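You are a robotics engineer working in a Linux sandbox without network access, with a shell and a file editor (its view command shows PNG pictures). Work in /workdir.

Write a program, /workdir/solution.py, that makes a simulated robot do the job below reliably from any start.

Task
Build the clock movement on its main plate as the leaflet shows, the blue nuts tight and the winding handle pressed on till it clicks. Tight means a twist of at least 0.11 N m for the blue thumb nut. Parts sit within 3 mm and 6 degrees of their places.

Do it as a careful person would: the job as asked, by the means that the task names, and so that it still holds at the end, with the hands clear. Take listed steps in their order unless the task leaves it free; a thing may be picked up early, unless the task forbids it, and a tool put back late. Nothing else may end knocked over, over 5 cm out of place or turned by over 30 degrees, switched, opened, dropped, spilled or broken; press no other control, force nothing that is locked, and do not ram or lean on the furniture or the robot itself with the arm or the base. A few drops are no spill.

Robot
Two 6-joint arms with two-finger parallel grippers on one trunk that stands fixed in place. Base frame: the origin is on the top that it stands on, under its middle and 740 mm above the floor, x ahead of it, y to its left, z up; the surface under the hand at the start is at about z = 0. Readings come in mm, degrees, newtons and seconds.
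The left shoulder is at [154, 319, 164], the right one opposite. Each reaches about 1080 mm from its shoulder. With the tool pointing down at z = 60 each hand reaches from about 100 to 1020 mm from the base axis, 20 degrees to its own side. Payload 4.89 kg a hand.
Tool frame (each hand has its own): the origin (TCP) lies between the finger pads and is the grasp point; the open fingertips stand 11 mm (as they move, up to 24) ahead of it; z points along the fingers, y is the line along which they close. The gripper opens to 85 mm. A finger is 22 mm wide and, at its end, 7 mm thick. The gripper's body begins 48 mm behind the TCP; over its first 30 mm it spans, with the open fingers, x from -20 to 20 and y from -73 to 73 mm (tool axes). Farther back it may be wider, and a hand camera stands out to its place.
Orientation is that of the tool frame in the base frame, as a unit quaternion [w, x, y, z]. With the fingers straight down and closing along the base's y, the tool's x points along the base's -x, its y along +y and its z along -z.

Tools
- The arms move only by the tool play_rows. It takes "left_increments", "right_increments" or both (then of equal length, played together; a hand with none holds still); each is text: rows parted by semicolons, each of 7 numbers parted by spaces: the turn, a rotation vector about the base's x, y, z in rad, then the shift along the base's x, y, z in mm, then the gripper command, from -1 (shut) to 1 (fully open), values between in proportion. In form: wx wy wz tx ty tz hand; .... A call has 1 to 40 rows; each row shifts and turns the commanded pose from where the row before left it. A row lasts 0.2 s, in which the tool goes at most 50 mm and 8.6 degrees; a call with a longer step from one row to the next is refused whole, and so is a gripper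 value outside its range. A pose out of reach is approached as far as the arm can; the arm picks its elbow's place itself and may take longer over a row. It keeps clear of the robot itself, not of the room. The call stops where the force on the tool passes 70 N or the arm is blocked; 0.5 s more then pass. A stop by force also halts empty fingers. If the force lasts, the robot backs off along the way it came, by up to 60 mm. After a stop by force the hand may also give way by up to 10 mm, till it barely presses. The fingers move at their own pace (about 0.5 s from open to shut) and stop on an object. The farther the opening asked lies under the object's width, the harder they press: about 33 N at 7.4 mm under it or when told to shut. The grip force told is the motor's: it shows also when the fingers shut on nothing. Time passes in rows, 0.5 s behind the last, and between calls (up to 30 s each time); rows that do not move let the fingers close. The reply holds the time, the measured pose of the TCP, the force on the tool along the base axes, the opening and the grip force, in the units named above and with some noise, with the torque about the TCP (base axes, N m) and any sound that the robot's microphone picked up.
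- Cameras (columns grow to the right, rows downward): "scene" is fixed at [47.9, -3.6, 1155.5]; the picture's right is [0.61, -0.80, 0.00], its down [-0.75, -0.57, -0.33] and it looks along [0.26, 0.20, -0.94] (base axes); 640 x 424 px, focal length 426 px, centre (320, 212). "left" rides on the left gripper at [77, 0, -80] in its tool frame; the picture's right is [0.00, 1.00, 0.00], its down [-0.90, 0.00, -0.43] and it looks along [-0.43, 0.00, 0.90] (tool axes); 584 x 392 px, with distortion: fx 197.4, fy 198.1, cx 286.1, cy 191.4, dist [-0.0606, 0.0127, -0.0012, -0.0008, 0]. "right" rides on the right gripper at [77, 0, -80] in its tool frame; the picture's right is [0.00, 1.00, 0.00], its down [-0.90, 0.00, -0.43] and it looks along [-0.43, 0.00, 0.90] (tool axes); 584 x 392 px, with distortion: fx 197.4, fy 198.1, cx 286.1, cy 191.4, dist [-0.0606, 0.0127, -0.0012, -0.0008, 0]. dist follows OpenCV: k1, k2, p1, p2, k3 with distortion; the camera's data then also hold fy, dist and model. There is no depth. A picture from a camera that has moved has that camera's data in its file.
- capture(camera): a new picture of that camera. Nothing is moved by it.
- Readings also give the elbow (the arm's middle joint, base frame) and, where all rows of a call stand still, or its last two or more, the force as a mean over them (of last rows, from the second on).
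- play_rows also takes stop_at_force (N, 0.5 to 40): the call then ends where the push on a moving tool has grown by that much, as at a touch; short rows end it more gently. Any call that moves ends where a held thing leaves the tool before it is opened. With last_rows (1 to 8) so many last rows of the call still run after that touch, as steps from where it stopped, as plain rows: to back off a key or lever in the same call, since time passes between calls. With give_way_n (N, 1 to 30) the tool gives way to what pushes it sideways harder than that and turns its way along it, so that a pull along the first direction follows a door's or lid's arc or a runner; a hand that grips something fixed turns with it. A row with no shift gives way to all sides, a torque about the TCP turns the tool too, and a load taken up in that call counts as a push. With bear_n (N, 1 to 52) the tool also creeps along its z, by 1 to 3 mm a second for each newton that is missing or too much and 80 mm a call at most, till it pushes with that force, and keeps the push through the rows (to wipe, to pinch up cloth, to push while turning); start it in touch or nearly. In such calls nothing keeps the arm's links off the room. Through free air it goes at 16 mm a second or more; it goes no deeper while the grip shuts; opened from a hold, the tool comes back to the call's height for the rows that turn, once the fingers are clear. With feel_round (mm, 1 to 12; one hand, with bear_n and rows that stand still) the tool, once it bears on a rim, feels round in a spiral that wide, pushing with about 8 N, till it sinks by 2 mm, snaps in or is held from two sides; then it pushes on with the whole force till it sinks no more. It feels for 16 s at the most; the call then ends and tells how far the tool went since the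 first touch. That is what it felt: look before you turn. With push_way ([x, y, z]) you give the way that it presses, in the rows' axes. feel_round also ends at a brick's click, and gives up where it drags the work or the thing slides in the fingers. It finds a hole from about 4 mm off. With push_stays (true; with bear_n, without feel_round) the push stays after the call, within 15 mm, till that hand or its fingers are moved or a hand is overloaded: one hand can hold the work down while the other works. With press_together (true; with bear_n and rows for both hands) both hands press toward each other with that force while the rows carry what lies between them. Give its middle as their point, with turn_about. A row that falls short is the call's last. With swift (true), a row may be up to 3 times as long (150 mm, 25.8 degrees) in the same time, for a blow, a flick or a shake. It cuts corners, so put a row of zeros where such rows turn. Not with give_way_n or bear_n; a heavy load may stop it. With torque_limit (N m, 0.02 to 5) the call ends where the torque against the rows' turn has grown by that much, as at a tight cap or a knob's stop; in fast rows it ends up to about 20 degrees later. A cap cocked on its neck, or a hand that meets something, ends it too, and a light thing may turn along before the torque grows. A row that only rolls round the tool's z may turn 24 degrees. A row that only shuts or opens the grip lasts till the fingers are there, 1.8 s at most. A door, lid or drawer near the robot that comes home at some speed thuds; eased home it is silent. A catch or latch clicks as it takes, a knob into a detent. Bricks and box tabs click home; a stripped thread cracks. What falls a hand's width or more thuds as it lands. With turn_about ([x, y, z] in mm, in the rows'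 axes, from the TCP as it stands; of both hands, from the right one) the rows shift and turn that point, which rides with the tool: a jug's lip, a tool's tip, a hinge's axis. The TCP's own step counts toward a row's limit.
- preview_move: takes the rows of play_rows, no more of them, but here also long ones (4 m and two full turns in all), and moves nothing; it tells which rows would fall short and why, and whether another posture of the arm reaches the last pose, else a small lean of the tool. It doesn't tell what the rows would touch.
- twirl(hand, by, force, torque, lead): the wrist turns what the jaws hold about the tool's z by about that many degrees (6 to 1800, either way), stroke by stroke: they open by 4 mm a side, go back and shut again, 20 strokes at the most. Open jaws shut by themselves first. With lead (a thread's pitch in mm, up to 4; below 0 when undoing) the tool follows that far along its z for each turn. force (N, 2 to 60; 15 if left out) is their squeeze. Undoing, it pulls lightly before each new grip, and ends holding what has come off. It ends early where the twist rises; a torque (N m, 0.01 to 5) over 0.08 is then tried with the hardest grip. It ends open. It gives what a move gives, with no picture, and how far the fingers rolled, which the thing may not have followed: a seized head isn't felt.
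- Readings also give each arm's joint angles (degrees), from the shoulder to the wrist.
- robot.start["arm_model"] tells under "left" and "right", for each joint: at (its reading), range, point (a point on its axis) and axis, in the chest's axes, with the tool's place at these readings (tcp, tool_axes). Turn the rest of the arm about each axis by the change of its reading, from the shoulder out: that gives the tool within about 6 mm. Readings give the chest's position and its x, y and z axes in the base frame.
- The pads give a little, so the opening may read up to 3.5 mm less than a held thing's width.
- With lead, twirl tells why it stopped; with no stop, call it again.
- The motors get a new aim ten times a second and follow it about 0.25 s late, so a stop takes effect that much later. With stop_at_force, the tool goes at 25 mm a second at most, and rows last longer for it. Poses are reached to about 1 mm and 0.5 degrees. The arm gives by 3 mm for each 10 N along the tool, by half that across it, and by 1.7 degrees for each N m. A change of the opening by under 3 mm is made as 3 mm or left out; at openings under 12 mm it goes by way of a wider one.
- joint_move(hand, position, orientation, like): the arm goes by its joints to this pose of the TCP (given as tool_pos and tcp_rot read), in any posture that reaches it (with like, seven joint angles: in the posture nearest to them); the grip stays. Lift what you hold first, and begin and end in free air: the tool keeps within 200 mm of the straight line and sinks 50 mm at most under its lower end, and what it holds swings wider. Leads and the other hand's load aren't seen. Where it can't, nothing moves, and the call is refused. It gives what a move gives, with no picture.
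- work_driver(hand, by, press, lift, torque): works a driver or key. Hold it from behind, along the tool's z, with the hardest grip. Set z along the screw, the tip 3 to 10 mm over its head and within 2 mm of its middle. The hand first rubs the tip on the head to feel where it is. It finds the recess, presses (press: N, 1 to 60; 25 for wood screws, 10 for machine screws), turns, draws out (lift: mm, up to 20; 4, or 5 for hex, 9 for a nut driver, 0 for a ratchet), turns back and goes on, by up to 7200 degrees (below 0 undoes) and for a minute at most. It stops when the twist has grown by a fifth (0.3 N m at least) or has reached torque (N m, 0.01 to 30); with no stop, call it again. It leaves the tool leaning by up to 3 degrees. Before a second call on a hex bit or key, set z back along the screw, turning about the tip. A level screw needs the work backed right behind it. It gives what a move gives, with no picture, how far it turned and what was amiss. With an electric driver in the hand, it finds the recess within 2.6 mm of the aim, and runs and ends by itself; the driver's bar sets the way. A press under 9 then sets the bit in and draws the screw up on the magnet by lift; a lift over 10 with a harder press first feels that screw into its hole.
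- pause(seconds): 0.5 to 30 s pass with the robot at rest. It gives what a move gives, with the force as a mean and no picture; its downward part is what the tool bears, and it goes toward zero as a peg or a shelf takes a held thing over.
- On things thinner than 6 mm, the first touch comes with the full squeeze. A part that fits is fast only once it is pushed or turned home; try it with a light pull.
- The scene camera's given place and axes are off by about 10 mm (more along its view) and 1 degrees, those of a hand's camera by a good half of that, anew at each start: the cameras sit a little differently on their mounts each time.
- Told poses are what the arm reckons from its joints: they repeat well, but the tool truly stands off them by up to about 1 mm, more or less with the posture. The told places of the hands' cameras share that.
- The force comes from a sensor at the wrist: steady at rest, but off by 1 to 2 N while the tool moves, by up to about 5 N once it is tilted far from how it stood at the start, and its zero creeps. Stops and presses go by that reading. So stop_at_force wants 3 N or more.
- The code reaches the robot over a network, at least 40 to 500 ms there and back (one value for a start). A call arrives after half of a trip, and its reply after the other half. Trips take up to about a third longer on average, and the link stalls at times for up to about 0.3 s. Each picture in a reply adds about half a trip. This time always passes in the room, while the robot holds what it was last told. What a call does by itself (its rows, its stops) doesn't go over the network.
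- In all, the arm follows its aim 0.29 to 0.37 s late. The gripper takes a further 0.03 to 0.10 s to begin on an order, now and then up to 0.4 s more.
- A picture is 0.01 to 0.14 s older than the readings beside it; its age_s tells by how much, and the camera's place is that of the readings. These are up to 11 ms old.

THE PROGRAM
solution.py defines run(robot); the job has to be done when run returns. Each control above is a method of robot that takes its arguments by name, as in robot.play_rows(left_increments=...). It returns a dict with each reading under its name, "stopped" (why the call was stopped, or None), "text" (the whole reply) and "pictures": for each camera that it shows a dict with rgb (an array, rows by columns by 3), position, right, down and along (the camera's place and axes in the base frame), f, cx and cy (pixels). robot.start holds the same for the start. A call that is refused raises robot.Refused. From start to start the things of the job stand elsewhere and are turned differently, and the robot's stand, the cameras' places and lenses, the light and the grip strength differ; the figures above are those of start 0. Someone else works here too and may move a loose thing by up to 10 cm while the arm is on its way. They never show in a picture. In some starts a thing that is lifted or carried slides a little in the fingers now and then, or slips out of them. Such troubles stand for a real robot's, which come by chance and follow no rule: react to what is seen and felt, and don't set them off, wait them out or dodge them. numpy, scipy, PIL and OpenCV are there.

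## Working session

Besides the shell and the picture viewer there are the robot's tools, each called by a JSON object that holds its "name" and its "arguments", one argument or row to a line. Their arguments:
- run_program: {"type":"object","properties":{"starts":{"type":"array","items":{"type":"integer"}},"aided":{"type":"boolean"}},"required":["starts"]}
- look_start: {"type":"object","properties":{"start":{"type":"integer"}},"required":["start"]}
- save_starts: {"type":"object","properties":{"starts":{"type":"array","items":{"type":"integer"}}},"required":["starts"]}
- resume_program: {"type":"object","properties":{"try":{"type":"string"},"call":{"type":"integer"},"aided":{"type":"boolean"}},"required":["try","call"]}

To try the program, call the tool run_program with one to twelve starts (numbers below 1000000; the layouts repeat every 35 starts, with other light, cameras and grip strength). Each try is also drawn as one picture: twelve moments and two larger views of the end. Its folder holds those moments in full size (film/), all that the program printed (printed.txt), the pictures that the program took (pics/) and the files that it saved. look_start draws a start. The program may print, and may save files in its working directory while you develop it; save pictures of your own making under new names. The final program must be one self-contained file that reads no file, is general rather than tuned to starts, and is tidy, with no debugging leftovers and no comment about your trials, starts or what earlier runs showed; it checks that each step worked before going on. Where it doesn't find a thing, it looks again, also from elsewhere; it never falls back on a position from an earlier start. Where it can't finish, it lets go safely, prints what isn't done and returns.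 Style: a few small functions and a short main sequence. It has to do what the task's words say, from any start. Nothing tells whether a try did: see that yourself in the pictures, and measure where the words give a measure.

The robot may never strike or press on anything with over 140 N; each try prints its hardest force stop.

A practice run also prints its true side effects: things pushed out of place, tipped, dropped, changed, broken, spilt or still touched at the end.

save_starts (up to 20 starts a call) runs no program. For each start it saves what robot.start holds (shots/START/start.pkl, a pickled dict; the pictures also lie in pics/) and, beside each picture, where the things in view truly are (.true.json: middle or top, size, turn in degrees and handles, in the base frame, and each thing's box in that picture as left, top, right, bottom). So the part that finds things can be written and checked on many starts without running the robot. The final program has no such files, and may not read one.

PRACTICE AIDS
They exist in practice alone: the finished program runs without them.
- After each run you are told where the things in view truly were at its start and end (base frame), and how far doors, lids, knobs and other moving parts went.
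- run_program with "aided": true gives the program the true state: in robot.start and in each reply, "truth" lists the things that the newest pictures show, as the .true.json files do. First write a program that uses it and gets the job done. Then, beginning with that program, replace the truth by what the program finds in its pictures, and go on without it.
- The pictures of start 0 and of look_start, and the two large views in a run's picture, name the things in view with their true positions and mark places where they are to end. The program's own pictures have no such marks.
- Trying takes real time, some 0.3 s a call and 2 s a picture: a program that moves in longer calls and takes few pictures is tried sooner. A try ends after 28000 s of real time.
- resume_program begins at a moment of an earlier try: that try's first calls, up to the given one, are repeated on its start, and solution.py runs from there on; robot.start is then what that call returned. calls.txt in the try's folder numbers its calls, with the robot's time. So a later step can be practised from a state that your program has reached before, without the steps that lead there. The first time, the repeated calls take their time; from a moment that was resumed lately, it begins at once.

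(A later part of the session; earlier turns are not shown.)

```bash
cd /workdir && cat src/35_vision.py
```

```text
# ---------------------------------------------------------------- seeing

# Each material's shades: their weight, and mean and spread of log(R/G), log(B/G) and log(G / the bench's G).
SHADES = [(MAT, 1.5, (-0.185, -0.21, -0.1), (0.02, 0.025, 0.3)),
          (WOOD, 1.0, (0.2, -0.33, 0.05), (0.02, 0.03, 0.2)),
          (WOOD, 0.3, (0.28, -0.45, -0.3), (0.03, 0.045, 0.25)),
          (WOOD, 0.15, (0.08, -0.29, 0.15), (0.07, 0.03, 0.2)),
          (WOOD, 0.15, (0.16, -0.4, -0.6), (0.12, 0.09, 0.3)),
          (BRASS, 0.35, (0.2, -0.69, -0.1), (0.03, 0.06, 0.25)),
          (BRASS, 0.15, (0.41, -1.17, -0.5), (0.04, 0.12, 0.35)),
          (BRASS, 0.45, (0.19, -0.86, -0.5), (0.1, 0.16, 0.3)),
          (BRASS, 0.07, (0.05, -0.36, 0.3), (0.05, 0.18, 0.2)),
          (COPPER, 0.6, (0.38, -0.5, -0.35), (0.05, 0.06, 0.3)),
          (COPPER, 0.3, (0.24, -0.36, -0.2), (0.08, 0.07, 0.3)),
          (COPPER, 0.1, (0.02, -0.12, 0.4), (0.03, 0.09, 0.15)),
          (STEEL, 0.5, (0, -0.02, -0.1), (0.025, 0.03, 0.5)),
          (STEEL, 0.5, (0.08, -0.22, -0.6), (0.13, 0.14, 0.35)),
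          (BLUE, 0.5, (-0.47, 0.57, -0.9), (0.07, 0.06, 0.45)),
          (BLUE, 0.5, (-0.22, 0.33, -0.9), (0.17, 0.17, 0.45))]


class View:
    """A hand camera's picture. The hand's mount corrects the camera's told place."""

    def __init__(self, picture, hand):
        self.hand, self.fingers = hand, placed(gripper(hand.width)[:-2], hand.pose + -hand.offset)
        axes = np.array([picture["right"], picture["down"], picture["along"]], float).T
        self.told = Pose(picture["position"], Rotation.from_matrix(axes).as_matrix())
        self.focal = np.array([picture["f"], picture.get("fy", picture["f"])])
        self.centre = np.array([picture["cx"], picture["cy"]])
        self.lens = np.array(picture.get("dist", np.zeros(5)), float)
        self.rgb = np.array(picture["rgb"], np.uint8)
        self.size = np.array(self.rgb.shape[1::-1])

    @property
    def pose(self):
        return self.told @ self.hand.mount + self.hand.offset

    def project(self, points):
        q = self.pose.local(points)
        depth = np.maximum(q[..., 2], 1e-3)
        x, y = np.clip(q[..., 0] / depth, -2, 2), np.clip(q[..., 1] / depth, -2, 2)
        k1, k2, p1, p2, k3 = self.lens
        r2 = x * x + y * y
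        gain = 1 + r2 * (k1 + r2 * (k2 + r2 * k3))
        bent = [x * gain + 2 * p1 * x * y + p2 * (r2 + 2 * x * x), y * gain + 2 * p2 * x * y + p1 * (r2 + 2 * y * y)]
        return np.stack(bent, -1) * self.focal + self.centre

    def rays(self, pixels):
        matrix = np.r_[np.c_[np.diag(self.focal), self.centre], [[0, 0, 1]]]
        flat = cv2.undistortPointsIter(np.reshape(pixels, (-1, 1, 2)).astype(float), matrix, self.lens, None, None,
                                       (cv2.TERM_CRITERIA_COUNT, 12, 0))[:, 0]
        return (np.c_[flat, np.ones(len(flat))] @ self.pose.R.T).reshape(*np.shape(pixels)[:-1], 3)

    def holds(self, pixels, border=3):
        return ((pixels > border) & (pixels < self.size - 1 - border)).all(-1)

    @property
    def own_hand(self):
        return placed(self.fingers, Pose(self.hand.offset))

    def finger_mask(self):
        return np.uint8(self.silhouette(self.own_hand, 3))

    def slopes(self):
        """Gradients of brightness and of two colour differences, in hundredths."""
        mix = np.array([[0.33, 0.34, 0.33], [0.9, -0.9, 0], [0.45, 0.45, -0.9]], np.float32)
        image = cv2.GaussianBlur(np.float32(self.rgb) ** 0.7 @ mix.T, (0, 0), 0.6)
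        return [np.int16(cv2.Scharr(image, -1, *order, scale=100 / 32)) for order in ((1, 0), (0, 1))]

    def contrast(self, pixels, normals):
        dx, dy = (sample(slope, pixels, cv2.INTER_CUBIC) / 100 for slope in self.slopes)
        return np.linalg.norm(dx * normals[..., :1] + dy * normals[..., 1:], axis=-1)

    def chances(self):
        """The chance of each material at each pixel, in percent. The bench shows the camera's tint and exposure."""
        r, g, b = cv2.split(np.log(cv2.GaussianBlur(np.float32(self.rgb), (0, 0), 0.6) + 4))
        shades = np.dstack([r - g, b - g, g])
        errors = np.vstack([shades[g > 4] - np.float32(mean) for _, _, mean, _ in SHADES[:2]])
        errors = errors[np.abs(errors[:, :2]).max(1) < 0.1]
        shades = cv2.split(shades - (np.median(errors, axis=0) if len(errors) > 500 else np.float32([0, 0, 5])))
        density = np.full((6, *g.shape), 0.005, np.float32)
        for material, weight, mean, spread in SHADES:
            off = sum(np.square((shade - m) / s) for shade, m, s in zip(shades, mean, spread))
            density[material] += (1 + off / 8) ** -5.5 * float(weight / 14.4 / np.prod(spread))
        wood, mat = (cv2.blur(share, (41, 41)) for share in density[WOOD:] / density.sum(0))
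        density[WOOD] *= np.clip(2.5 * wood / (wood + mat + 1e-3), 0.3, 1) ** 3
        return np.uint8(np.dstack(100.5 * density / density.sum(0)))

    def evidence(self):
        """Log odds, in hundredths, for each material of the kit against the bench, where nothing explains it yet."""
        chances = np.float32(self.chances)
        return np.int16(100 * np.log((chances[..., :WOOD] + 10) / (chances[..., WOOD:].sum(-1, keepdims=True) + 10)))

    def dark_marks(self):
        """By what share each pixel is darker than its close surroundings."""
        red = np.float32(self.rgb[..., 0])
        return cv2.GaussianBlur(1 - red / (cv2.morphologyEx(red, cv2.MORPH_CLOSE, np.ones((9, 9))) + 1), (0, 0), 0.8)

    def silhouette(self, solids, grow):
        """The pixels that the solids cover, holes filled."""
        mask = np.zeros(self.rgb.shape[:2], np.uint8)
        for solid in solids:
            points = Solid(solid.pose, solid.half + grow, None, solid.is_round).skin(max(8, solid.half.max() / 8))
            seen = self.pose.local(points)
            points = points[(np.abs(seen[:, :2]) < (2.2, 1.6) * seen[:, 2:]).all(1)]
            if len(points):
                cv2.fillConvexPoly(mask, cv2.convexHull(np.int32(self.project(points).round())), 1)
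        return mask > 0

    def explain(self, solids, grow=1.5):
        """Takes away the evidence that known things account for."""
        self.evidence[self.silhouette(solids, grow)] = 0

    def explain_grey(self, solids):
        """Lets grey count as background where these solids are, so that parts still show against them."""
        mask = self.silhouette(solids, 2)
        self.evidence[mask] -= np.maximum(self.evidence[mask][:, [STEEL]], 0)


def sample(image, pixels, how=cv2.INTER_LINEAR):
    """The image at a 2-D array of pixel places."""
    return cv2.remap(image, np.float32(pixels), None, how)


def visible_edges(view, solids, screens=(), spacing=1.5):
    """Edge points of the solids that show in the view, with their pixels and normals in the picture."""
    eye = view.pose.p
    outlines = [solid.outline(eye, spacing) for solid in solids]
    points, tangents = (np.vstack(column) for column in zip(*outlines))
    owner = np.concatenate([np.full(len(own), i) for i, (own, _) in enumerate(outlines)])
    colour = np.array([solid.colour for solid in solids])[owner]
    pixels = view.project(points)
    shown = view.holds(pixels)
    for i, solid in enumerate(solids):
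        shown &= solid.entry(eye, points - eye, -0.15) > 1
        shown &= (owner == i) | (colour != solid.colour) | (solid.distance(points + 0.3 * unit(points - eye)) > -0.05)
    for solid in (*view.own_hand, *screens):
        shown &= solid.entry(eye, points - eye, 0.8) > 1
    along = view.project(points + 0.1 * tangents) - pixels
    return points[shown], pixels[shown], unit(along[shown, ::-1] * [1, -1])


def edge_offsets(view, pixels, normals, reach):
    """How far the picture's nearest strong edge lies from each point along its normal, and its weight."""
    steps = np.arange(-reach - 0.5, reach + 0.6, 0.5)
    profile = view.contrast(pixels[:, None] + steps[:, None] * normals[:, None], normals[:, None])
    before, here, after = profile[:, :-2], profile[:, 1:-1], profile[:, 2:]
    merit = (here > before) * (here >= after) * np.sqrt(here) * np.exp(-(steps[1:-1] / reach) ** 2)
    best = np.arange(len(pixels)), merit.argmax(1)
    before, here, after = before[best], here[best], after[best]
    fine = np.clip(0.25 * (after - before) / np.maximum(2 * here - before - after, 1e-6), -0.25, 0.25)
    return steps[1:-1][best[1]] + fine, (merit[best] > 0) * here ** 2 / (here ** 2 + 0.6)


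def edge_equations(view, solids, origin, reach, screens, spacing):
    """Rows (effect of a pose step about origin), pixel offsets and weights for one view."""
    points, pixels, normals = visible_edges(view, solids, screens, spacing)
    if len(points) == 0:
        return np.zeros((0, 6)), np.zeros(0), np.zeros(0)
    pull = np.stack([((view.project(points + 0.1 * e) - pixels) * normals).sum(1) * 10 for e in np.eye(3)], 1)
    return np.c_[pull, np.cross(points - origin, pull)], *edge_offsets(view, pixels, normals, reach)


def robust_step(rows, offsets, weights, reach, slack, strayed):
    """The step that best explains the offsets, while the total change stays near its slack."""
    step, prior = np.zeros(rows.shape[1]), 1 / np.square(slack)
    for scale in (reach, reach / 2, reach / 3.5, reach / 3.5):
        w = weights / (1 + ((offsets - rows @ step) / scale) ** 2) ** 2
        step = np.linalg.solve(rows.T * w @ rows + np.diag(prior), rows.T * w @ offsets - prior * strayed)
    return step


def fit_edges(shape, pose, views, slack, reaches=(4, 3, 2, 1.5, 1.5), screens=(), spacing=1.5, axes=np.eye(3)):
    """Moves the shape onto the views' edges; slack is how freely (mm, rad), along and about the axes."""
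    start, basis = pose, np.kron(np.eye(2), axes)
    for reach in reaches:
        solids = placed(shape, pose)
        equations = [edge_equations(view, solids, pose.p, reach, screens, spacing) for view in views]
        rows, offsets, weights = (np.concatenate(column) for column in zip(*equations))
        pose = pose.nudged(basis @ robust_step(rows @ basis, offsets, weights, reach, slack, start.step_to(pose) @ basis))
    return pose


def edge_support(shape, pose, views, screens=(), spacing=1.5):
    """The share of the shape's visible edges that the views bear out."""
    found = [edge_equations(view, placed(shape, pose), pose.p, 2, screens, spacing)[1:] for view in views]
    offsets, weights = (np.concatenate(column) for column in zip(*found))
    return float((weights * np.exp(-(offsets / 0.9) ** 2)).sum() / (len(offsets) + 5))


def picture_shift(view, solids, reach):
    """The pixel shift that lays the solids' edges best on the picture's."""
    _, pixels, normals = visible_edges(view, solids, spacing=3)
    shifts = np.array(list(itertools.product(range(-reach, reach + 1), repeat=2)))
    if len(pixels) == 0:
        return np.zeros(2)
    strength = view.contrast(pixels[::2, None] + shifts, normals[::2, None])
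    return shifts[(strength / (strength + 2)).sum(0).argmax()]


def align(hand, plate, views, reaches):
    """Moves the camera's mount and the plate's pose together onto the edges; returns the latter."""
    slack = np.array([30, 30, 0.02, 0.004, 0.004, 0.2, 8, 8, 8, 0.02, 0.02, 0.02])
    for reach in reaches:
        solids, equations = placed(PLATE, plate), []
        for view in views:
            rows, offsets, weights = edge_equations(view, solids, view.pose.p, reach, (), 3)
            if reach > 6:
                offsets = visible_edges(view, solids, spacing=3)[2] @ picture_shift(view, solids, reach)
                weights = np.full(len(offsets), 0.1)
            on_plate = np.c_[rows[:, :3], rows[:, 3:] + np.cross(view.pose.p - plate.p, rows[:, :3])]
            on_mount = -np.c_[rows[:, :3] @ view.told.R, rows[:, 3:] @ view.told.R]
            equations.append((np.c_[on_plate, on_mount], offsets, weights / 10))
        strayed = np.r_[0, 0, plate.p[2], Pose().step_to(Pose(R=swing(UP, plate.axis)))[3:], np.zeros(6)]
        step = robust_step(*(np.concatenate(column) for column in zip(*equations)), reach, slack, strayed)
        plate, hand.mount = plate.nudged(step[:6]), hand.mount.nudged(step[6:])
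    return plate


def calibrate(hand, plate, views):
    """Finds the hand camera's true mount; returns the plate's pose as that hand sees it."""
    found = []
    for depth in (0, -8, 8, -16, 16, -24, 24):
        hand.mount = Pose((0, 0, depth))
        pose = align(hand, plate, views, (18, 8, 5, 4, 3, 2, 2))
        found.append((edge_support(PLATE, pose, views, spacing=3), pose, hand.mount))
        if found[-1][0] > 0.58:
            break
    _, pose, hand.mount = max(found, key=lambda item: item[0])
    return align(hand, pose, views, (2, 2, 1.5, 1.5, 1.5))


def ground_plan(view, points):
    """The likeliest material at a 2-D array of points; -1 where they are out of view."""
    pixels = view.project(points)
    materials = sample(np.uint8(view.chances.argmax(-1)), pixels, cv2.INTER_NEAREST)
    return np.where(view.holds(pixels), materials.astype(int), -1)


def spot_plate(view):
    """The plate's rough pose, as a grey oblong with the mat all round it, or None."""
    x, y = np.meshgrid(np.arange(-600, 600, 3), np.arange(-450, 450, 3))
    found = []
    for yaw in range(-120, -59, 3):
        ground = Pose((*view.pose.p[:2], 0), turn(UP, yaw))
        plan = ground_plan(view, ground(np.dstack([x, y, 0 * x + 12])))
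        inner, whole, rim = (cv2.boxFilter(np.float32(plan == material), -1, size, normalize=False)
                             for material, size in ((STEEL, (75, 47)), (MAT, (75, 47)), (MAT, (85, 57))))
        merit = (inner - whole) / (75 * 47) + (rim - whole) / (85 * 57 - 75 * 47)
        best = np.unravel_index(merit.argmax(), merit.shape)
        found.append((merit[best], Pose(ground((x[best], y[best], 0)), ground.R)))
    merit, pose = max(found, key=lambda item: item[0])
    return pose if merit > 1.15 else None
```

```bash
cd /workdir && cat src/37_search.py
```

```text
# ---------------------------------------------------------------- finding the parts

TILE, SLIDE, FAR = 24, 10, 220.0


def sphere(count):
    """Directions spread evenly, from the top down."""
    z, a = 1 - (2 * np.arange(count) + 1) / count, 2.39996 * np.arange(count)
    return np.c_[np.sqrt(1 - z * z) * np.cos(a), np.sqrt(1 - z * z) * np.sin(a), z]


class Kind:
    """A kind of part: its shape, the ways it may lie, and small pictures of it from any side."""

    def __init__(self, name):
        self.name, self.shape = name, SHAPES[name]
        self.skin = skin(self.shape, 2.5)
        self.is_flat, self.is_round = name in HOLES, name not in (*HOLES, "fork", "handle")
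        self.middle = (self.skin.min(0) + self.skin.max(0)) / 2
        self.radius = np.linalg.norm(self.skin - self.middle, axis=1).max()
        self.step = 2 * self.radius / TILE
        self.colours = sorted({solid.colour for solid in self.shape})
        most = 0 if self.is_flat else {"pillar": 95, "nut": 180, "ratchet": 180}.get(name, 130)
        axes = [UP] + [axis for axis in sphere(130 if self.is_round else 80) if 12 < angle(axis, UP) < most]
        spins = [0] if self.is_round else range(0, 180 if name == "handle" else 360, 8 if self.is_flat else 30)
        self.ways = np.array([swing(UP, axis) @ turn(UP, spin) for axis in axes for spin in spins])
        self.heights = -((self.skin - self.middle) @ self.ways[:, 2].T).min(0)

    @functools.cache
    def tile(self, key):
        """How much of each cell each colour covers, with the part's z and x axes along these in the camera's axes."""
        axes = frame(key[:3], key[3:] or (0.3, 0.91, 0.1))
        u, v = np.meshgrid(*[(np.arange(2 * TILE) - TILE + 0.5) * self.step / 2] * 2)
        colours = paint(self.shape, self.middle - FAR * axes[2], np.dstack([u, v, 0 * u + FAR]) @ axes)
        return np.uint8([(colours == colour).reshape(TILE, 2, TILE, 2).sum((1, 3)) for colour in self.colours]).ravel()

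    def tiles(self, camera, ways):
        seen = camera.T @ ways
        keys = seen[..., 2] if self.is_round else np.c_[seen[..., 2], seen[..., 0]]
        keys = np.round(keys * (7 if self.is_round or self.is_flat else 3)).astype(int)
        return np.float32([self.tile(tuple(key)) for key in keys.tolist()]) / 4


KINDS = {name: Kind(name) for name in SHAPES}


def paint(solids, eye, rays, screens=()):
    """The colour that each ray meets first."""
    nearest, colours = np.min([solid.entry(eye, rays) for solid in screens], axis=0, initial=np.inf), NOTHING
    for solid in solids:
        depth = solid.entry(eye, rays)
        nearest, colours = np.minimum(nearest, depth), np.where(depth < nearest, solid.colour, colours)
    return colours


def window(view, centre, count, step, screens=()):
    """A camera turned to the centre, a square of points that faces it there, and the evidence at these."""
    camera = Pose(view.pose.p, frame(centre - view.pose.p, UP))
    u, v = np.meshgrid(*[(np.arange(count) - count / 2 + 0.5) * step] * 2)
    points = centre + np.dstack([u, v]) @ camera.R[:, :2].T
    evidence = sample(view.evidence, view.project(points)) / np.float32(100)
    for solid in screens:
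        hidden = solid.entry(camera.p, points - camera.p) < 1
        evidence[hidden] = np.maximum(evidence[hidden], 0)
    return camera, points, np.dstack([evidence, 0.8 * np.maximum(evidence[..., STEEL], 0)])


def best_views(views, point, screens, count=6):
    """The nearest views, from different places, in which nothing hides the point."""
    chosen = []
    for view in sorted(views, key=lambda view: np.linalg.norm(view.pose.p - point)):
        eye = view.pose.p
        if (len(chosen) < count and view.pose.local(point)[2] > 30 and view.holds(view.project(point), 12)
                and all(np.linalg.norm(eye - other.pose.p) > 25 for other in chosen)
                and all(solid.entry(eye, point - eye, 1) > 1 for solid in (*view.own_hand, *screens))):
            chosen.append(view)
    return chosen


def guesses(kind, place, floors, views, screens):
    """Poses near the place in which the kind's colours agree with the views, each with its score, best first."""
    shifts = np.array(list(itertools.product(range(-6, 7), range(-6, 7)))) * kind.step
    middles = np.array([(*(place[:2] + shift), floor) for shift in shifts for floor in floors], np.float32)
    middles = middles + np.float32(kind.heights[:, None, None] * UP)
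    centre, total = np.r_[place[:2], np.mean(floors) + kind.heights.mean()], 0
    for view in views:
        camera, _, evidence = window(view, centre, 2 * (TILE + 2 * SLIDE), kind.step / 2, screens)
        evidence = cv2.resize(evidence, None, fx=0.5, fy=0.5, interpolation=cv2.INTER_AREA)[..., kind.colours]
        cuts = np.lib.stride_tricks.sliding_window_view(evidence, (TILE, TILE), (0, 1))
        scores = kind.tiles(camera.R, kind.ways) @ cuts.reshape((2 * SLIDE + 1) ** 2, -1).T
        seen = np.float32(middles - camera.p) @ np.float32(camera.R)
        cells = seen[..., :2] / seen[..., 2:] * np.linalg.norm(centre - camera.p) / kind.step
        cells = np.clip(cells + SLIDE + 0.5, 0, 2 * SLIDE).astype(int)
        total = total + np.take_along_axis(scores, cells[..., 1] * (2 * SLIDE + 1) + cells[..., 0], 1)
    scores, spots = total.max(1) * kind.step ** 2 / len(views), total.argmax(1)
    for i in np.argsort(-scores):
        pose = Pose(middles[i, spots[i]] - kind.ways[i] @ kind.middle, kind.ways[i])
        if all(solid.distance(pose(kind.skin[::7])).min() > -4 for solid in screens):
            yield scores[i], pose


class Part:
    """A part of the kit where it is believed to be."""

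    def __init__(self, kind, pose):
        self.kind, self.pose = kind, pose
        self.score = self.purity = self.support = 0.0
        self.views, self.screens = [], []

    @property
    def solids(self):
        return placed(self.kind.shape, self.pose)

    @property
    def middle(self):
        return self.pose(self.kind.middle)

    @property
    def bottom(self):
        return self.pose(self.kind.skin)[:, 2].min()

    def judge(self, views, screens):
        """Notes the evidence that the part accounts for, in all and per area, and how well its edges agree."""
        kind, solids, score, area = self.kind, self.solids, 0.0, 50
        for view in views:
            camera, points, evidence = window(view, self.middle, 64, kind.radius / 30)
            colours = paint(solids, camera.p, points - camera.p, screens)
            found = np.take_along_axis(evidence, colours[..., None], 2)[colours != NOTHING]
            score, area = score + found.sum(), area + np.count_nonzero(found)
        self.score, self.purity = score * (kind.radius / 30) ** 2 / len(views), score / area
        self.support = edge_support(kind.shape, self.pose, views, screens)
        self.views, self.screens = views, screens
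        return self

    def is_plain(self):
        return self.is_upright and self.kind.name != "fork" and self.support > (0.62 if self.kind.name == "barrel" else 0.53)

    def is_real(self, least):
        return self.support > least and self.purity > 0.4 and self.score > 70

    @property
    def merit(self):
        likely = 1.15 if self.is_upright else 1 if self.pose.tilt < 125 else 0.8
        return self.score * self.support * likely * np.interp(self.bottom, (-5, -2), (0.5, 1))

    @property
    def is_upright(self):
        return self.pose.tilt < 1

    def fit(self, views, screens, reaches=(4, 3, 2, 1.5, 1.5)):
        """Lays the part on the views' edges, and stands it upright where that fits as well."""
        kind = self.kind
        shape, pose = placed(kind.shape, Pose(-kind.middle)), Pose(self.middle, self.pose.R)
        pose = fit_edges(shape, pose, views, (6, 6, 4, 0.25, 0.25, 0.25), reaches, screens)
        if kind.name == "pillar" and pose.tilt > 90:
            pose = pose @ Pose(R=DOWN)
        if pose.tilt < (3 if kind.is_flat else 130 / kind.radius):
            level = Pose(pose.p, swing(pose.axis, UP) @ pose.R)
            level = fit_edges(shape, level, views, (3, 3, 3, 1e-5, 1e-5, 0.2), (2, 1.5), screens)
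            if edge_support(shape, level, views, screens) > edge_support(shape, pose, views, screens) - 0.04:
                pose = level
        self.pose = pose @ Pose(-kind.middle)
        return self.judge(views, screens)

    def polished(self):
        """The best fit among those that start from small turns of this one."""
        best, pivot = self, self.kind.skin.mean(0)
        for degrees, first, spins in ((14, 0, (30, 120)), (7, 30, (8, 120))):
            turns = [turn(heading(first + a), degrees) for a in range(0, 360, 60)]
            turns += [turn(UP, sign * spin) for spin in spins for sign in (-1, 1) if not self.kind.is_round]
            poses = [best.pose @ Pose(pivot - R @ pivot, R) for R in turns]
            fits = [Part(self.kind, pose).fit(self.views, self.screens, (6, 4, 3, 2, 1.5, 1.5)) for pose in poses]
            best = max([best] + fits, key=lambda part: part.support * part.merit)
        return best


def distinct(kind, scored, count):
    """The first of the guesses that differ clearly in their turn, and the first upright one."""
    chosen, columns = [], slice(2 if kind.is_round else 0, 3)
    for score, pose in scored:
        if len(chosen) < count and all((pose.R * other.R)[:, columns].sum(0).min() < 0.8 for _, other in chosen):
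            chosen.append((score, pose))
        elif pose.axis[2] == 1 and all(other.axis[2] < 1 for _, other in chosen):
            chosen.insert(1, (score, pose))
    return chosen


def identify(kinds, place, views, screens):
    """A list with the part of one of these kinds that the views most likely show near the place, if any."""
    floors = (PLATE_TOP,) if screens and distance(screens, np.r_[place[:2], 24]) < 0 else (0, 7)
    options = {kind: distinct(kind, guesses(kind, place, (*floors, 18) if kind.is_flat else floors, views, screens),
                              30 if kind.name == "nut" else 6) for kind in kinds}
    firsts = sorted(((score, kind, pose) for kind in kinds for score, pose in options[kind][:2] if score > 40),
                    key=lambda trial: -trial[0])
    parts = [Part(kind, pose).fit(views, screens) for score, kind, pose in firsts[:4] if score > 0.5 * firsts[0][0]]
    best = max(parts, key=lambda part: part.merit, default=None)
    if best and best.support > 0.25 and not (best.is_upright and best.support > 0.52):
        parts += [Part(best.kind, pose).fit(views, screens) for _, pose in options[best.kind][1:]]
        best = max(parts, key=lambda part: part.merit).fit(views, screens)
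    return [best] if best else []


def hot_spots(views, grid):
    """Places over the grid of floor points where the views agree on something unexplained, strongest first."""
    total, count = np.zeros((2, 4, *grid.shape[:2]), np.float32)
    for view in views:
        strongest = np.float32(view.evidence.max(-1))
        heat, known = (cv2.GaussianBlur(image, (0, 0), 2.5)
                       for image in (np.maximum(strongest, 0) / 230, np.float32(strongest != 0)))
        for level, height in enumerate((6, 16, 27, 38)):
            points = grid + height * UP
            pixels, weight = view.project(points), np.exp(-np.sum((points - view.pose.p) ** 2, -1) / 300 ** 2)
            total[level] += weight * sample(heat, pixels)
            count[level] += weight * sample(known, pixels)
    heat = total / (count + 0.25)
    top = heat.max(0)
    rows, columns = np.nonzero((top == ndimage.maximum_filter(top, 7)) & (top > 0.2))
    spots = grid[rows, columns] + np.take((6, 16, 27, 38), heat.argmax(0)[rows, columns])[:, None] * UP
    return list(spots[np.argsort(-top[rows, columns])])


def discover(wanted, views, grid, screens, hunches=()):
    """Those of the wanted kinds (a list with repeats) that the views show over the grid or near the hunches."""
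    wanted, found = list(wanted), []

    def around(point):
        return best_views(views, point, screens), [solid for solid in screens if solid.distance(point) < 80]

    for least in (0.48, 0.36):
        candidates = [Part(part.kind, part.pose).fit(*around(part.middle)) for part in hunches
                      if part.kind in wanted and around(part.middle)[0]]
        for spot in hot_spots(views, grid)[:10 + 2 * len(wanted)] if wanted else ():
            sure = [solid for part in candidates if part.support > 0.5 and part.purity > 0.5 for solid in part.solids]
            if len(around(spot)[0]) > 1 and not (sure and distance(sure, spot) < 12):
                candidates += identify(set(wanted), spot, *around(spot))
        for part in sorted(candidates, key=lambda part: -part.merit):
            if part.kind in wanted and part.judge(part.views, part.screens).is_real(least):
                wanted.remove(part.kind)
                found.append(part if part.is_plain() else part.polished())
                for view in views:
                    view.explain(found[-1].solids)
    return found


def nearness(view, points, reach):
    """A weight for a 2-D array of points that fades with distance, and is nil where the view does not show them."""
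    pixels = view.project(points)
    shown = view.holds(pixels) & (sample(view.finger_mask, pixels) == 0)
    return shown * np.exp(-np.sum((points - view.pose.p) ** 2, -1) / reach ** 2)


def spot_leaflet(plate, views):
    """The pose of the leaflet's foot, where the bench beyond the plate gives way to paper, which is bluer."""
    x, y = np.meshgrid(np.arange(-360, 361, 4), np.arange(205, 281, 1.5))
    found = []
    for yaw in np.arange(-4, 4.1, 0.5):
        ground = plate @ Pose(R=turn(UP, yaw))
        points = ground(np.dstack([x, y, 0 * x]))
        total, seen = 0, 1e-9
        for view in views:
            colours, weight = sample(view.rgb, view.project(points)) + 4.0, nearness(view, points, 120)
            total, seen = total + weight * np.minimum(colours[..., 2] / colours[..., 1], 1), seen + weight
        merit = cv2.filter2D(total / seen, -1, np.outer(np.repeat((-1.0, 1.0), 4), np.ones(105)))
        best = np.unravel_index(merit.argmax(), merit.shape)
        found.append((merit[best], ground @ Pose((x[best], y[best] - 1, 0))))
    return max(found, key=lambda item: item[0])[1]


class Floor:
    """The bench round the plate: the boards on it, their pegs, and how much bare room there is round each place."""

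    def __init__(self, plate, views):
        self.corner = Pose(plate((-420, -305, 0)) * (1, 1, 0), frame(UP, plate.R[:, 0]))
        x, y = np.meshgrid(np.arange(0, 870, 3), np.arange(0, 557, 3))
        self.grid = self.corner(np.dstack([x, y, 0 * x]))
        mat, wood, marks, seen = np.zeros((4, *x.shape))
        for view in views:
            plan, pixels = ground_plan(view, self.grid + 4 * UP), view.project(self.grid + 14 * UP)
            weight = nearness(view, self.grid + 4 * UP, 200)
            mat, wood, seen = mat + weight * (plan == MAT), wood + weight * (plan == WOOD), seen + weight
            marks += weight * np.sqrt(sample(view.dark_marks(), pixels))
        marks /= seen + 0.05
        on_mat = (y < 527) & (np.abs(plate.local(self.grid)[..., :2]) > (115, 74)).any(-1)
        self.boards = self.oblongs(on_mat & (wood > mat))
        pegs = self.grid[(marks == ndimage.maximum_filter(marks, 9)) & (marks > 0.3)]
        self.pegs = [drum(6, 0, 19, at=peg[:2]) for peg in pegs if self.inside(peg) > 12]
        bare = on_mat & (mat + wood > 0.6 * seen + 0.01) & (marks < 0.27) & (np.abs(self.inside(self.grid)) > 3)
        self.room = 3 * ndimage.distance_transform_edt(np.pad(bare, 1))[1:-1, 1:-1]

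    def oblongs(self, mask):
        """A block for each large patch of the mask."""
        mask, disc = np.uint8(ndimage.binary_fill_holes(mask)), cv2.getStructuringElement(cv2.MORPH_ELLIPSE, (13, 13))
        patches, count = ndimage.label(cv2.morphologyEx(mask, cv2.MORPH_OPEN, disc))
        blocks = []
        for k in range(count):
            points = self.grid[mask & cv2.dilate(np.uint8(patches == k + 1), np.ones((7, 7))) > 0]
            spans = {yaw: np.percentile(points @ turn(UP, yaw), (2, 98), axis=0) for yaw in np.arange(0, 90, 0.5)}
            yaw = min(spans, key=lambda yaw: np.prod((spans[yaw][1] - spans[yaw][0])[:2]))
            x, y, _ = (spans[yaw].mean(0) + (spans[yaw] - spans[yaw].mean(0)) / 0.96).T
            blocks.append(block(x, y, (-100, BOARD_TOP)).moved(Pose(R=turn(UP, yaw))))
        return blocks

    def inside(self, points):
        """How far the points lie inside a board's outline; negative outside."""
        return -np.min([board.distance(points * (1, 1, 0) - 46 * UP) for board in self.boards], axis=0, initial=99)

    def gap(self, points):
        """How high the points are over the bench or a board, whose edges count as slopes."""
        return points[..., 2] - np.interp(self.inside(points), (-3.5, -1.5), (0, BOARD_TOP))

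    def around(self, centre, reach):
        column, row = np.int32(self.corner.local(centre)[:2] / 3)
        rows, columns = (np.unique(np.clip(np.arange(k - reach // 3, k + reach // 3), 0, n - 1))
                         for k, n in zip((row, column), self.room.shape))
        return self.grid[np.ix_(rows, columns)]
```

```bash
cd /workdir && cat src/40_arm.py src/50_cell.py src/55_survey.py
```

```text
# ---------------------------------------------------------------- the arms

UPPER_ARM, FOREARM, WRIST_LINK, HAND_LENGTH = 425.0, 392.0, 100.0, 242.0
SHOULDER_OFFSET, WRIST_OFFSET = 138.0, 134.0
STILL = [np.zeros(6)] * 2
RAISED, PARKED = (20, 380, 880, 90, 90, 0), (90, 280, 935, 90, 90, 0)


class Linkage:
    """One arm's geometry. A posture is (azimuth, wrist radius, wrist height, pitch, lean, roll)."""

    def __init__(self, start, side):
        self.foot = np.add(start["arm_model"][side]["point"][0], start["chest position"])
        self.mirror = np.array([1.0, -np.sign(self.foot[1]), 1.0])

    def plane(self, azimuth):
        return heading(azimuth) * self.mirror, heading(azimuth + 90) * self.mirror

    def posture(self, tool):
        wrist = tool.p - HAND_LENGTH * tool.axis - self.foot
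        x, y, z = (wrist * self.mirror)
        radius = np.sqrt(max(x * x + y * y - WRIST_OFFSET ** 2, 0))
        azimuth = np.degrees(np.arctan2(y, x) - np.arctan2(WRIST_OFFSET, radius))
        out, side = self.plane(azimuth)
        pitch = np.degrees(np.arctan2(tool.axis @ out, -tool.axis[2]))
        link = np.cos(np.radians(pitch)) * out + np.sin(np.radians(pitch)) * UP
        roll = np.degrees(np.arctan2(tool.R[:, 1] @ link, -tool.R[:, 0] @ link))
        return np.array([azimuth, radius, z + self.foot[2], 90 - pitch, angle(tool.axis, side), roll])

    def tool(self, posture):
        azimuth, radius, height, pitch, lean, roll = posture
        out, side = self.plane(azimuth)
        pitch, lean, roll = np.radians([pitch, lean, roll])
        link = np.sin(pitch) * out + np.cos(pitch) * UP
        z = np.cos(lean) * side + np.sin(lean) * (np.cos(pitch) * out - np.sin(pitch) * UP)
        x = -np.cos(roll) * link + np.sin(roll) * np.cross(z, -link)
        wrist = self.foot + radius * out + WRIST_OFFSET * side + (height - self.foot[2]) * UP
        return Pose(wrist + HAND_LENGTH * z, np.c_[x, np.cross(z, x), z])

    def links(self, posture):
        """Balls (x, y, z, radius) that cover the arm, or None where the posture is out of reach."""
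        azimuth, radius, height, pitch, lean, roll = posture
        out, side = self.plane(azimuth)
        r = radius - WRIST_LINK * np.sin(np.radians(pitch))
        h = height - self.foot[2] - WRIST_LINK * np.cos(np.radians(pitch))
        bend = (r * r + h * h - UPPER_ARM ** 2 - FOREARM ** 2) / (2 * UPPER_ARM * FOREARM)
        if not -0.94 < bend < 0.97 or abs(roll) > 168 or radius < 180 or abs(azimuth) > 165 or not 25 < lean < 155:
            return None
        bend = np.arccos(bend)
        lift = np.arctan2(r, h) - np.arctan2(FOREARM * np.sin(bend), UPPER_ARM + FOREARM * np.cos(bend))
        elbow = self.foot + UPPER_ARM * (np.sin(lift) * out + np.cos(lift) * UP)
        knuckle = self.foot + r * out + h * UP
        tool = self.tool(posture)
        wrist = tool.p - HAND_LENGTH * tool.axis
        chain = [(self.foot + SHOULDER_OFFSET * side, 62), (elbow + SHOULDER_OFFSET * side, 68), (elbow, 72),
                 (knuckle + 30 * unit(knuckle - elbow), 55), (knuckle + WRIST_OFFSET * side, 55), (wrist, 55),
                 (tool.p - 120 * tool.axis, 45)]
        return np.vstack([np.linspace(np.r_[a], np.r_[b], 6) for a, b in zip(chain, chain[1:])])

    def arc(self, start, goal):
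        """Tool poses from start to goal, swinging round the arm's foot."""
        a, b = self.posture(start), self.posture(goal)
        count = 1
        while True:
            poses = [self.tool(posture) for posture in np.linspace(a, b, count + 1)]
            for pose, z in zip(poses, np.linspace(start.p[2], goal.p[2], count + 1)):
                pose.p[2] = z
            steps = np.array([p.step_to(q) for p, q in zip(poses, poses[1:])])
            excess = max(np.linalg.norm(steps[:, :3], axis=1).max() / 49, np.linalg.norm(steps[:, 3:], axis=1).max() / 0.147)
            if excess <= 1:
                return poses
            count = max(count + 1, int(count * excess))


def row_text(steps, grip):
    return "; ".join(" ".join(f"{v:.5f}" for v in (*step[3:], *step[:3], grip)) for step in steps)


class Hand:
    """One arm with its gripper and camera. The offset brings its readings into line with the other arm's."""

    def __init__(self, robot, side):
        self.robot, self.side = robot, side
        self.linkage = Linkage(robot.start, side)
        self.reply = robot.start
        self.opening = 85.0
        self.mount, self.offset = Pose(), np.zeros(3)

    def reading(self, name):
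        return np.array(self.reply[f"{self.side}_{name}"])

    @property
    def pose(self):
        w, x, y, z = self.reading("tcp_rot")
        return Pose(self.reading("tool_pos") + self.offset, Rotation.from_quat([x, y, z, w]).as_matrix())

    @property
    def width(self):
        return float(self.reading("grip_width"))

    @property
    def push(self):
        """The upward force on the tool."""
        return float(self.reading("ft_force")[2])

    def play(self, steps, **options):
        """Plays the steps; tells whether something stopped them."""
        for i in range(0, len(steps), 40):
            rows = {f"{self.side}_increments": row_text(steps[i:i + 40], self.opening / 42.5 - 1)}
            self.reply = self.robot.play_rows(**rows, **options)
            if self.reply["stopped"]:
                return True
        return False

    def allows(self, poses):
        """Whether the arm can go through these poses without meeting the robot."""
        poses = [poses[i] for i in np.unique(np.linspace(0, len(poses) - 1, 41).round().astype(int))]
        rows = row_text([a.step_to(b) for a, b in zip(poses, poses[1:])], self.opening / 42.5 - 1)
        try:
            return "every row is in reach" in self.robot.preview_move(**{f"{self.side}_increments": rows})["text"]
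        except self.robot.Refused:
            return False

    def look(self):
        return View(self.robot.capture(camera=self.side)["pictures"][self.side], self)

    def follow(self, poses, rest=1, **options):
        return self.play([a.step_to(b) for a, b in zip(poses, poses[1:])] + [np.zeros(6)] * rest, **options)

    def slide(self, goal, pace=45.0, **options):
        return self.follow(line(self.pose, goal, pace), **options)

    def settle(self, goal):
        """Corrects the pose till the readings agree with the goal."""
        for _ in range(5):
            if self.slide(goal, 10, rest=2):
                raise Trouble(f"the hand was stopped: {self.reply['stopped']}")
            error = self.pose.step_to(goal)
            if np.linalg.norm(error[:2]) < 0.35 and abs(error[2]) < 1 and np.linalg.norm(error[3:]) < 0.005:
                return

    def lower(self, height, slowly=7.0, force=4.0):
        """Goes straight down, the last stretch slowly. At a touch it stops and eases off; tells whether it did."""
        free, start = self.push, self.pose
        drop = max(start.p[2] - height, 0.0)
        near, goal = start + UP * min(slowly - drop, 0.0), start + UP * -drop
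        if not self.follow(line(start, near, 4) + line(near, goal, 1)[1:], rest=2, stop_at_force=force):
            return False
        self.ease_off(free)
        return True

    def ease_off(self, free):
        for _ in range(5):
            if self.push - free > 1.5:
                self.play([np.r_[0, 0, 0.2 + 0.25 * (self.push - free), 0, 0, 0], *STILL])

    def lift(self, height, pace=8.0):
        if self.slide(self.pose + height * UP, pace):
            raise Trouble(f"the lift was cut short: {self.reply['stopped']}")

    def holds(self, width):
        return self.opening == 0 and -min(4, 0.7 * width) < self.width - width < 2.5

    def grip(self, opening):
        self.opening = opening
        self.play(STILL)


def line(start, goal, pace=45.0):
    step = start.step_to(goal)
    count = int(max(1, np.ceil(np.linalg.norm(step[:3]) / pace), np.ceil(np.linalg.norm(step[3:]) / 0.147)))
    return [start.nudged(step * k / count) for k in range(count + 1)]
# ---------------------------------------------------------------- getting about

TRAVEL = 170.0
STAND = [drum(106, 0, 40), block((-50, 50), (-30, 30), (40, 105)),
         bar((-20, 0, 100), (-140, 0, 1000), 44, 44, normal=unit((15, 0, 2)))]


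def easel(foot, half_width):
    return block((-half_width, half_width), (0, 300), (-150, 0)).moved(foot @ Pose(R=turn(AHEAD, 60)))


def furniture(plate):
    """The two walls, the neighbouring kit, the bench's edge, and the room within which the two leaflets stand."""
    return placed([block((628, 1500), (-1500, 1500), (0, 2000)), block((-1500, 1500), (436, 1500), (0, 2000)),
                   block((-1000, -425), (-120, 230), (0, 100)), block((-600, 600), (-900, -308), (-2, 0)),
                   easel(Pose((-660, 238, 0)), 240), easel(Pose((0, 235, 0)), 250)], plate)


@functools.cache
def hand_skin(opening):
    """Points on the fingers' ends, and sparser ones on the rest of the hand."""
    solids = gripper(opening)
    return skin(solids[:4], 2.5), skin(solids[4:], 7)


def raised(pose, height=TRAVEL):
    return pose + UP * max(0.0, height - pose.p[2])


def viewpoints(target, height, yaw, tilt=0.0):
    """Tool poses from which the camera sees the target, those nearest to the wish first."""
    choices = itertools.product(range(-180, 180, 20), (0, -0.5, 0.5, -1, 1, -1.6, 1.6), (0, 25, 60, 110, 180))
    for swerve, aside, extra in sorted(choices, key=lambda c: abs(c[0]) / 50 + abs(c[1]) * 1.5 + c[2] / 50):
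        axes = downward(yaw + swerve, -tilt)
        far = height + extra
        yield Pose(target + axes @ (0.4 * (far + 80) - 77, aside * far, -far), axes)


class Cell:
    """Both hands, of which one works while the other is parked, and all they must keep clear of."""

    def __init__(self, robot):
        self.hands = Hand(robot, "left"), Hand(robot, "right")
        self.hand = self.hands[1]
        self.body = STAND + [drum(156, 0, 235, at=hand.linkage.foot[:2]) for hand in self.hands]
        self.plate = self.floor = self.last_seen = None
        self.furniture, self.main_plate = [], []
        self.parts, self.built, self.failures = [], [], []

    def set_plate(self, plate):
        self.plate, self.furniture, self.main_plate = plate, furniture(plate), placed(PLATE, plate)

    def park(self):
        if not all(self.go(self.hand.linkage.tool(posture)) for posture in (RAISED, PARKED)):
            raise Trouble(f"the {self.hand.side} arm could not be parked")

    def use(self, hand):
        if hand is not self.hand:
            self.park()
            self.hand = hand

    def by_ease(self, point):
        """The hands, the one that works more easily at this point first."""
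        return sorted(self.hands, key=lambda hand: abs(np.linalg.norm((point - hand.linkage.foot)[:2]) - 540))

    def obstacles(self, but=None):
        parts = [solid for part in self.parts + self.built if part is not but for solid in part.solids]
        return self.main_plate + parts + (self.floor.pegs if self.floor else [])

    def arm_fits(self, hand, tool, obstacles=()):
        links = hand.linkage.links(hand.linkage.posture(tool))
        if links is None:
            return False
        centres, radii = links[:, :3], links[:, 3]
        return (all((solid.distance(centres) > radii + 12).all() for solid in self.furniture)
                and all((solid.distance(centres) > radii + 6).all() for solid in nearby(obstacles, centres, 70))
                and (centres[:, 2] > radii + 15).all())

    def clearance(self, hand, tool, opening, obstacles, rises=(0,)):
        """How far the hand stays from everything at this pose and so far above it; negative where it cannot be."""
        fingers, rest = (tool(points) for points in hand_skin(round(opening)))
        if rest[:, 2].min() < 13 or not self.arm_fits(hand, tool, obstacles):
            return -1.0
        fixed = self.furniture + self.body
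        return min(gap(np.vstack([fingers + rise * UP for rise in rises]), obstacles), gap(rest, obstacles, 19) - 4,
                   gap(fingers, fixed, 17) - 2, gap(rest, fixed, 22) - 7)

    def route(self, goal, onward=()):
        """Poses that lead up, over and down to the goal, from where the onward ones can follow; or None."""
        hand = self.hand
        start, end = raised(hand.pose), raised(goal)
        azimuth, radius, *_, roll = (hand.linkage.posture(start) + hand.linkage.posture(end)) / 2
        detours = [hand.linkage.tool((min(azimuth, most), max(radius, 400), height, 90, 90, roll))
                   for most in (35, 10) for height in (450, 600, 800)]
        for stops in [(start, end)] + [(start, detour, end) for detour in detours]:
            across = [pose for a, b in zip(stops, stops[1:]) for pose in hand.linkage.arc(a, b)[1:]]
            poses = [*line(hand.pose, start), start, *across, *line(end, goal)]
            if all(self.arm_fits(hand, pose) for pose in across) and hand.allows([*poses, *onward]):
                return poses
        return None

    def go(self, goal, onward=()):
        """Moves there if there is a way; tells whether there was."""
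        poses = self.route(goal, onward)
        if poses and (self.hand.follow(poses) or np.linalg.norm(self.hand.pose.p - goal.p) > 6):
            raise Trouble(f"the way was cut short: {self.hand.reply['stopped']}")
        return poses is not None

    def look_at(self, target, height, yaw, tilt=0.0):
        """A list with one picture of the target, empty if the working hand finds no viewpoint."""
        hand, obstacles = self.hand, self.obstacles()
        free = (pose for pose in viewpoints(target, height, yaw, tilt)
                if self.clearance(hand, pose, max(hand.opening, hand.width), obstacles) > 12)
        return [hand.look()] if any(self.go(pose) for pose in itertools.islice(free, 8)) else []
# ---------------------------------------------------------------- looking round


def find_plate(cell):
    for x, y, yaw in ((260, -100, 0), (330, 50, 180), (300, -280, 90), (300, 250, 0)):
        for view in cell.look_at(np.array([x + 70.0, y, 0]), 320, yaw):
            plate = spot_plate(view)
            if plate:
                return plate
    raise Trouble("the main plate was not found")


def measure_plate(cell):
    """Calibrates the working hand's camera on the plate; returns the plate's pose for that hand, and the pictures."""
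    views = []
    for height in (100, 125, 80):
        for x, y, yaw, tilt in ((-45, 0, -80, 0), (0, 0, -30, 25), (45, 10, 0, 0), (-45, -10, 30, 0),
                                (45, 0, 80, 0), (0, 0, 120, 25), (0, 0, 170, 0)):
            views += cell.look_at(cell.plate((x, y, PLATE_TOP)), height, yaw, tilt)
        if len(views) > 3:
            plate = calibrate(cell.hand, cell.plate, views)
            if edge_support(PLATE, plate, views, spacing=3) > 0.45:
                return plate, views
    raise Trouble(f"the {cell.hand.side} camera could not be set on the main plate")


def bench_views(cell, variant=0):
    """Pictures of those stretches of the bench that lie handier for the working hand than for the other."""
    views = []
    for row, y in enumerate((-170, 10, 180)):
        for column, x in enumerate((-330, -200, -70, 70, 240)[::1 if row % 2 else -1]):
            target = cell.plate((x + 40 * variant, y, 0))
            if cell.by_ease(target)[0] is cell.hand:
                views += cell.look_at(target, 140, (0, 90, 170, -90)[(column + 2 * row + variant) % 4])
    return views


def missing(cell):
    """The kinds, with repeats, that are neither built in nor known to lie anywhere."""
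    known = collections.Counter(part.kind for part in cell.parts + cell.built)
    return list((collections.Counter(KINDS[name] for name, *_ in STEPS) - known).elements())


def take_stock(cell, views, grid, doubted=()):
    """Looks for the doubted parts and the missing ones in the views, and brings the list of parts up to date."""
    cell.parts = [part for part in cell.parts if part not in doubted]
    known = [solid for part in cell.parts + cell.built for solid in part.solids]
    grey = [solid for solid in cell.main_plate if solid.colour == STEEL]
    coloured = [solid for solid in cell.main_plate if solid.colour != STEEL]
    for view in views:
        view.explain_grey(grey + cell.furniture[-2:])
        view.explain(coloured + view.own_hand + cell.furniture[:-2] + cell.body, 2.5)
        view.explain(known)
    found = discover(missing(cell), views, grid, cell.main_plate[1:3] + cell.body, doubted)
    cell.parts += found
    return found


def inspect(cell, place, height=65, yaws=(-110, 0, 110)):
    """Takes a close look round the place; returns the parts found there afresh."""
    views = [view for yaw in yaws for view in cell.look_at(place, height, yaw)]
    doubted = [part for part in cell.parts if np.linalg.norm((part.middle - place)[:2]) < 45]
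    return take_stock(cell, views, cell.floor.around(place, 150), doubted) if len(views) > 1 else []


def follow_up(cell, views, count):
    """While parts are missing, looks closely at what the views show but nothing explains."""
    looked = []
    for spot in hot_spots(views, cell.floor.grid) if missing(cell) else ():
        if missing(cell) and len(looked) < count and all(np.linalg.norm(spot - other) > 50 for other in looked):
            cell.use(cell.by_ease(spot)[0])
            inspect(cell, spot)
            looked.append(spot)


def survey(cell):
    """Finds the plate, sets both cameras on it, and finds the boards and the parts."""
    left, right = cell.hands
    cell.use(left)
    cell.set_plate(find_plate(cell))
    plate, views = measure_plate(cell)
    cell.set_plate(plate)
    views += bench_views(cell)
    cell.use(right)
    plate, more = measure_plate(cell)
    right.offset = cell.plate.p - plate.p
    views += more + bench_views(cell)
    cell.floor = Floor(cell.plate, views)
    cell.furniture[-1] = easel(spot_leaflet(cell.plate, views), 215)
    take_stock(cell, views, cell.floor.grid)
    cell.floor.pegs = [peg for peg in cell.floor.pegs
                       if all(distance(part.solids, peg.pose.p + 5 * UP) > 12 for part in cell.parts)]
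    follow_up(cell, views, 5)


def locate(cell, kind):
    """The loose parts of this kind. If none is known, it looks round where one last was, then all over the bench."""
    for variant in (None, 1, -1):
        if any(part.kind is kind for part in cell.parts):
            break
        if variant:
            views = []
            for hand in sorted(cell.hands, key=lambda hand: hand is not cell.hand):
                cell.use(hand)
                views += bench_views(cell, variant)
            take_stock(cell, views, cell.floor.grid, cell.parts)
            follow_up(cell, views, 8)
        elif cell.last_seen is not None:
            inspect(cell, cell.last_seen * (1, 1, 0), 150, (-135, -45, 45, 135))
    return [part for part in cell.parts if part.kind is kind]
```

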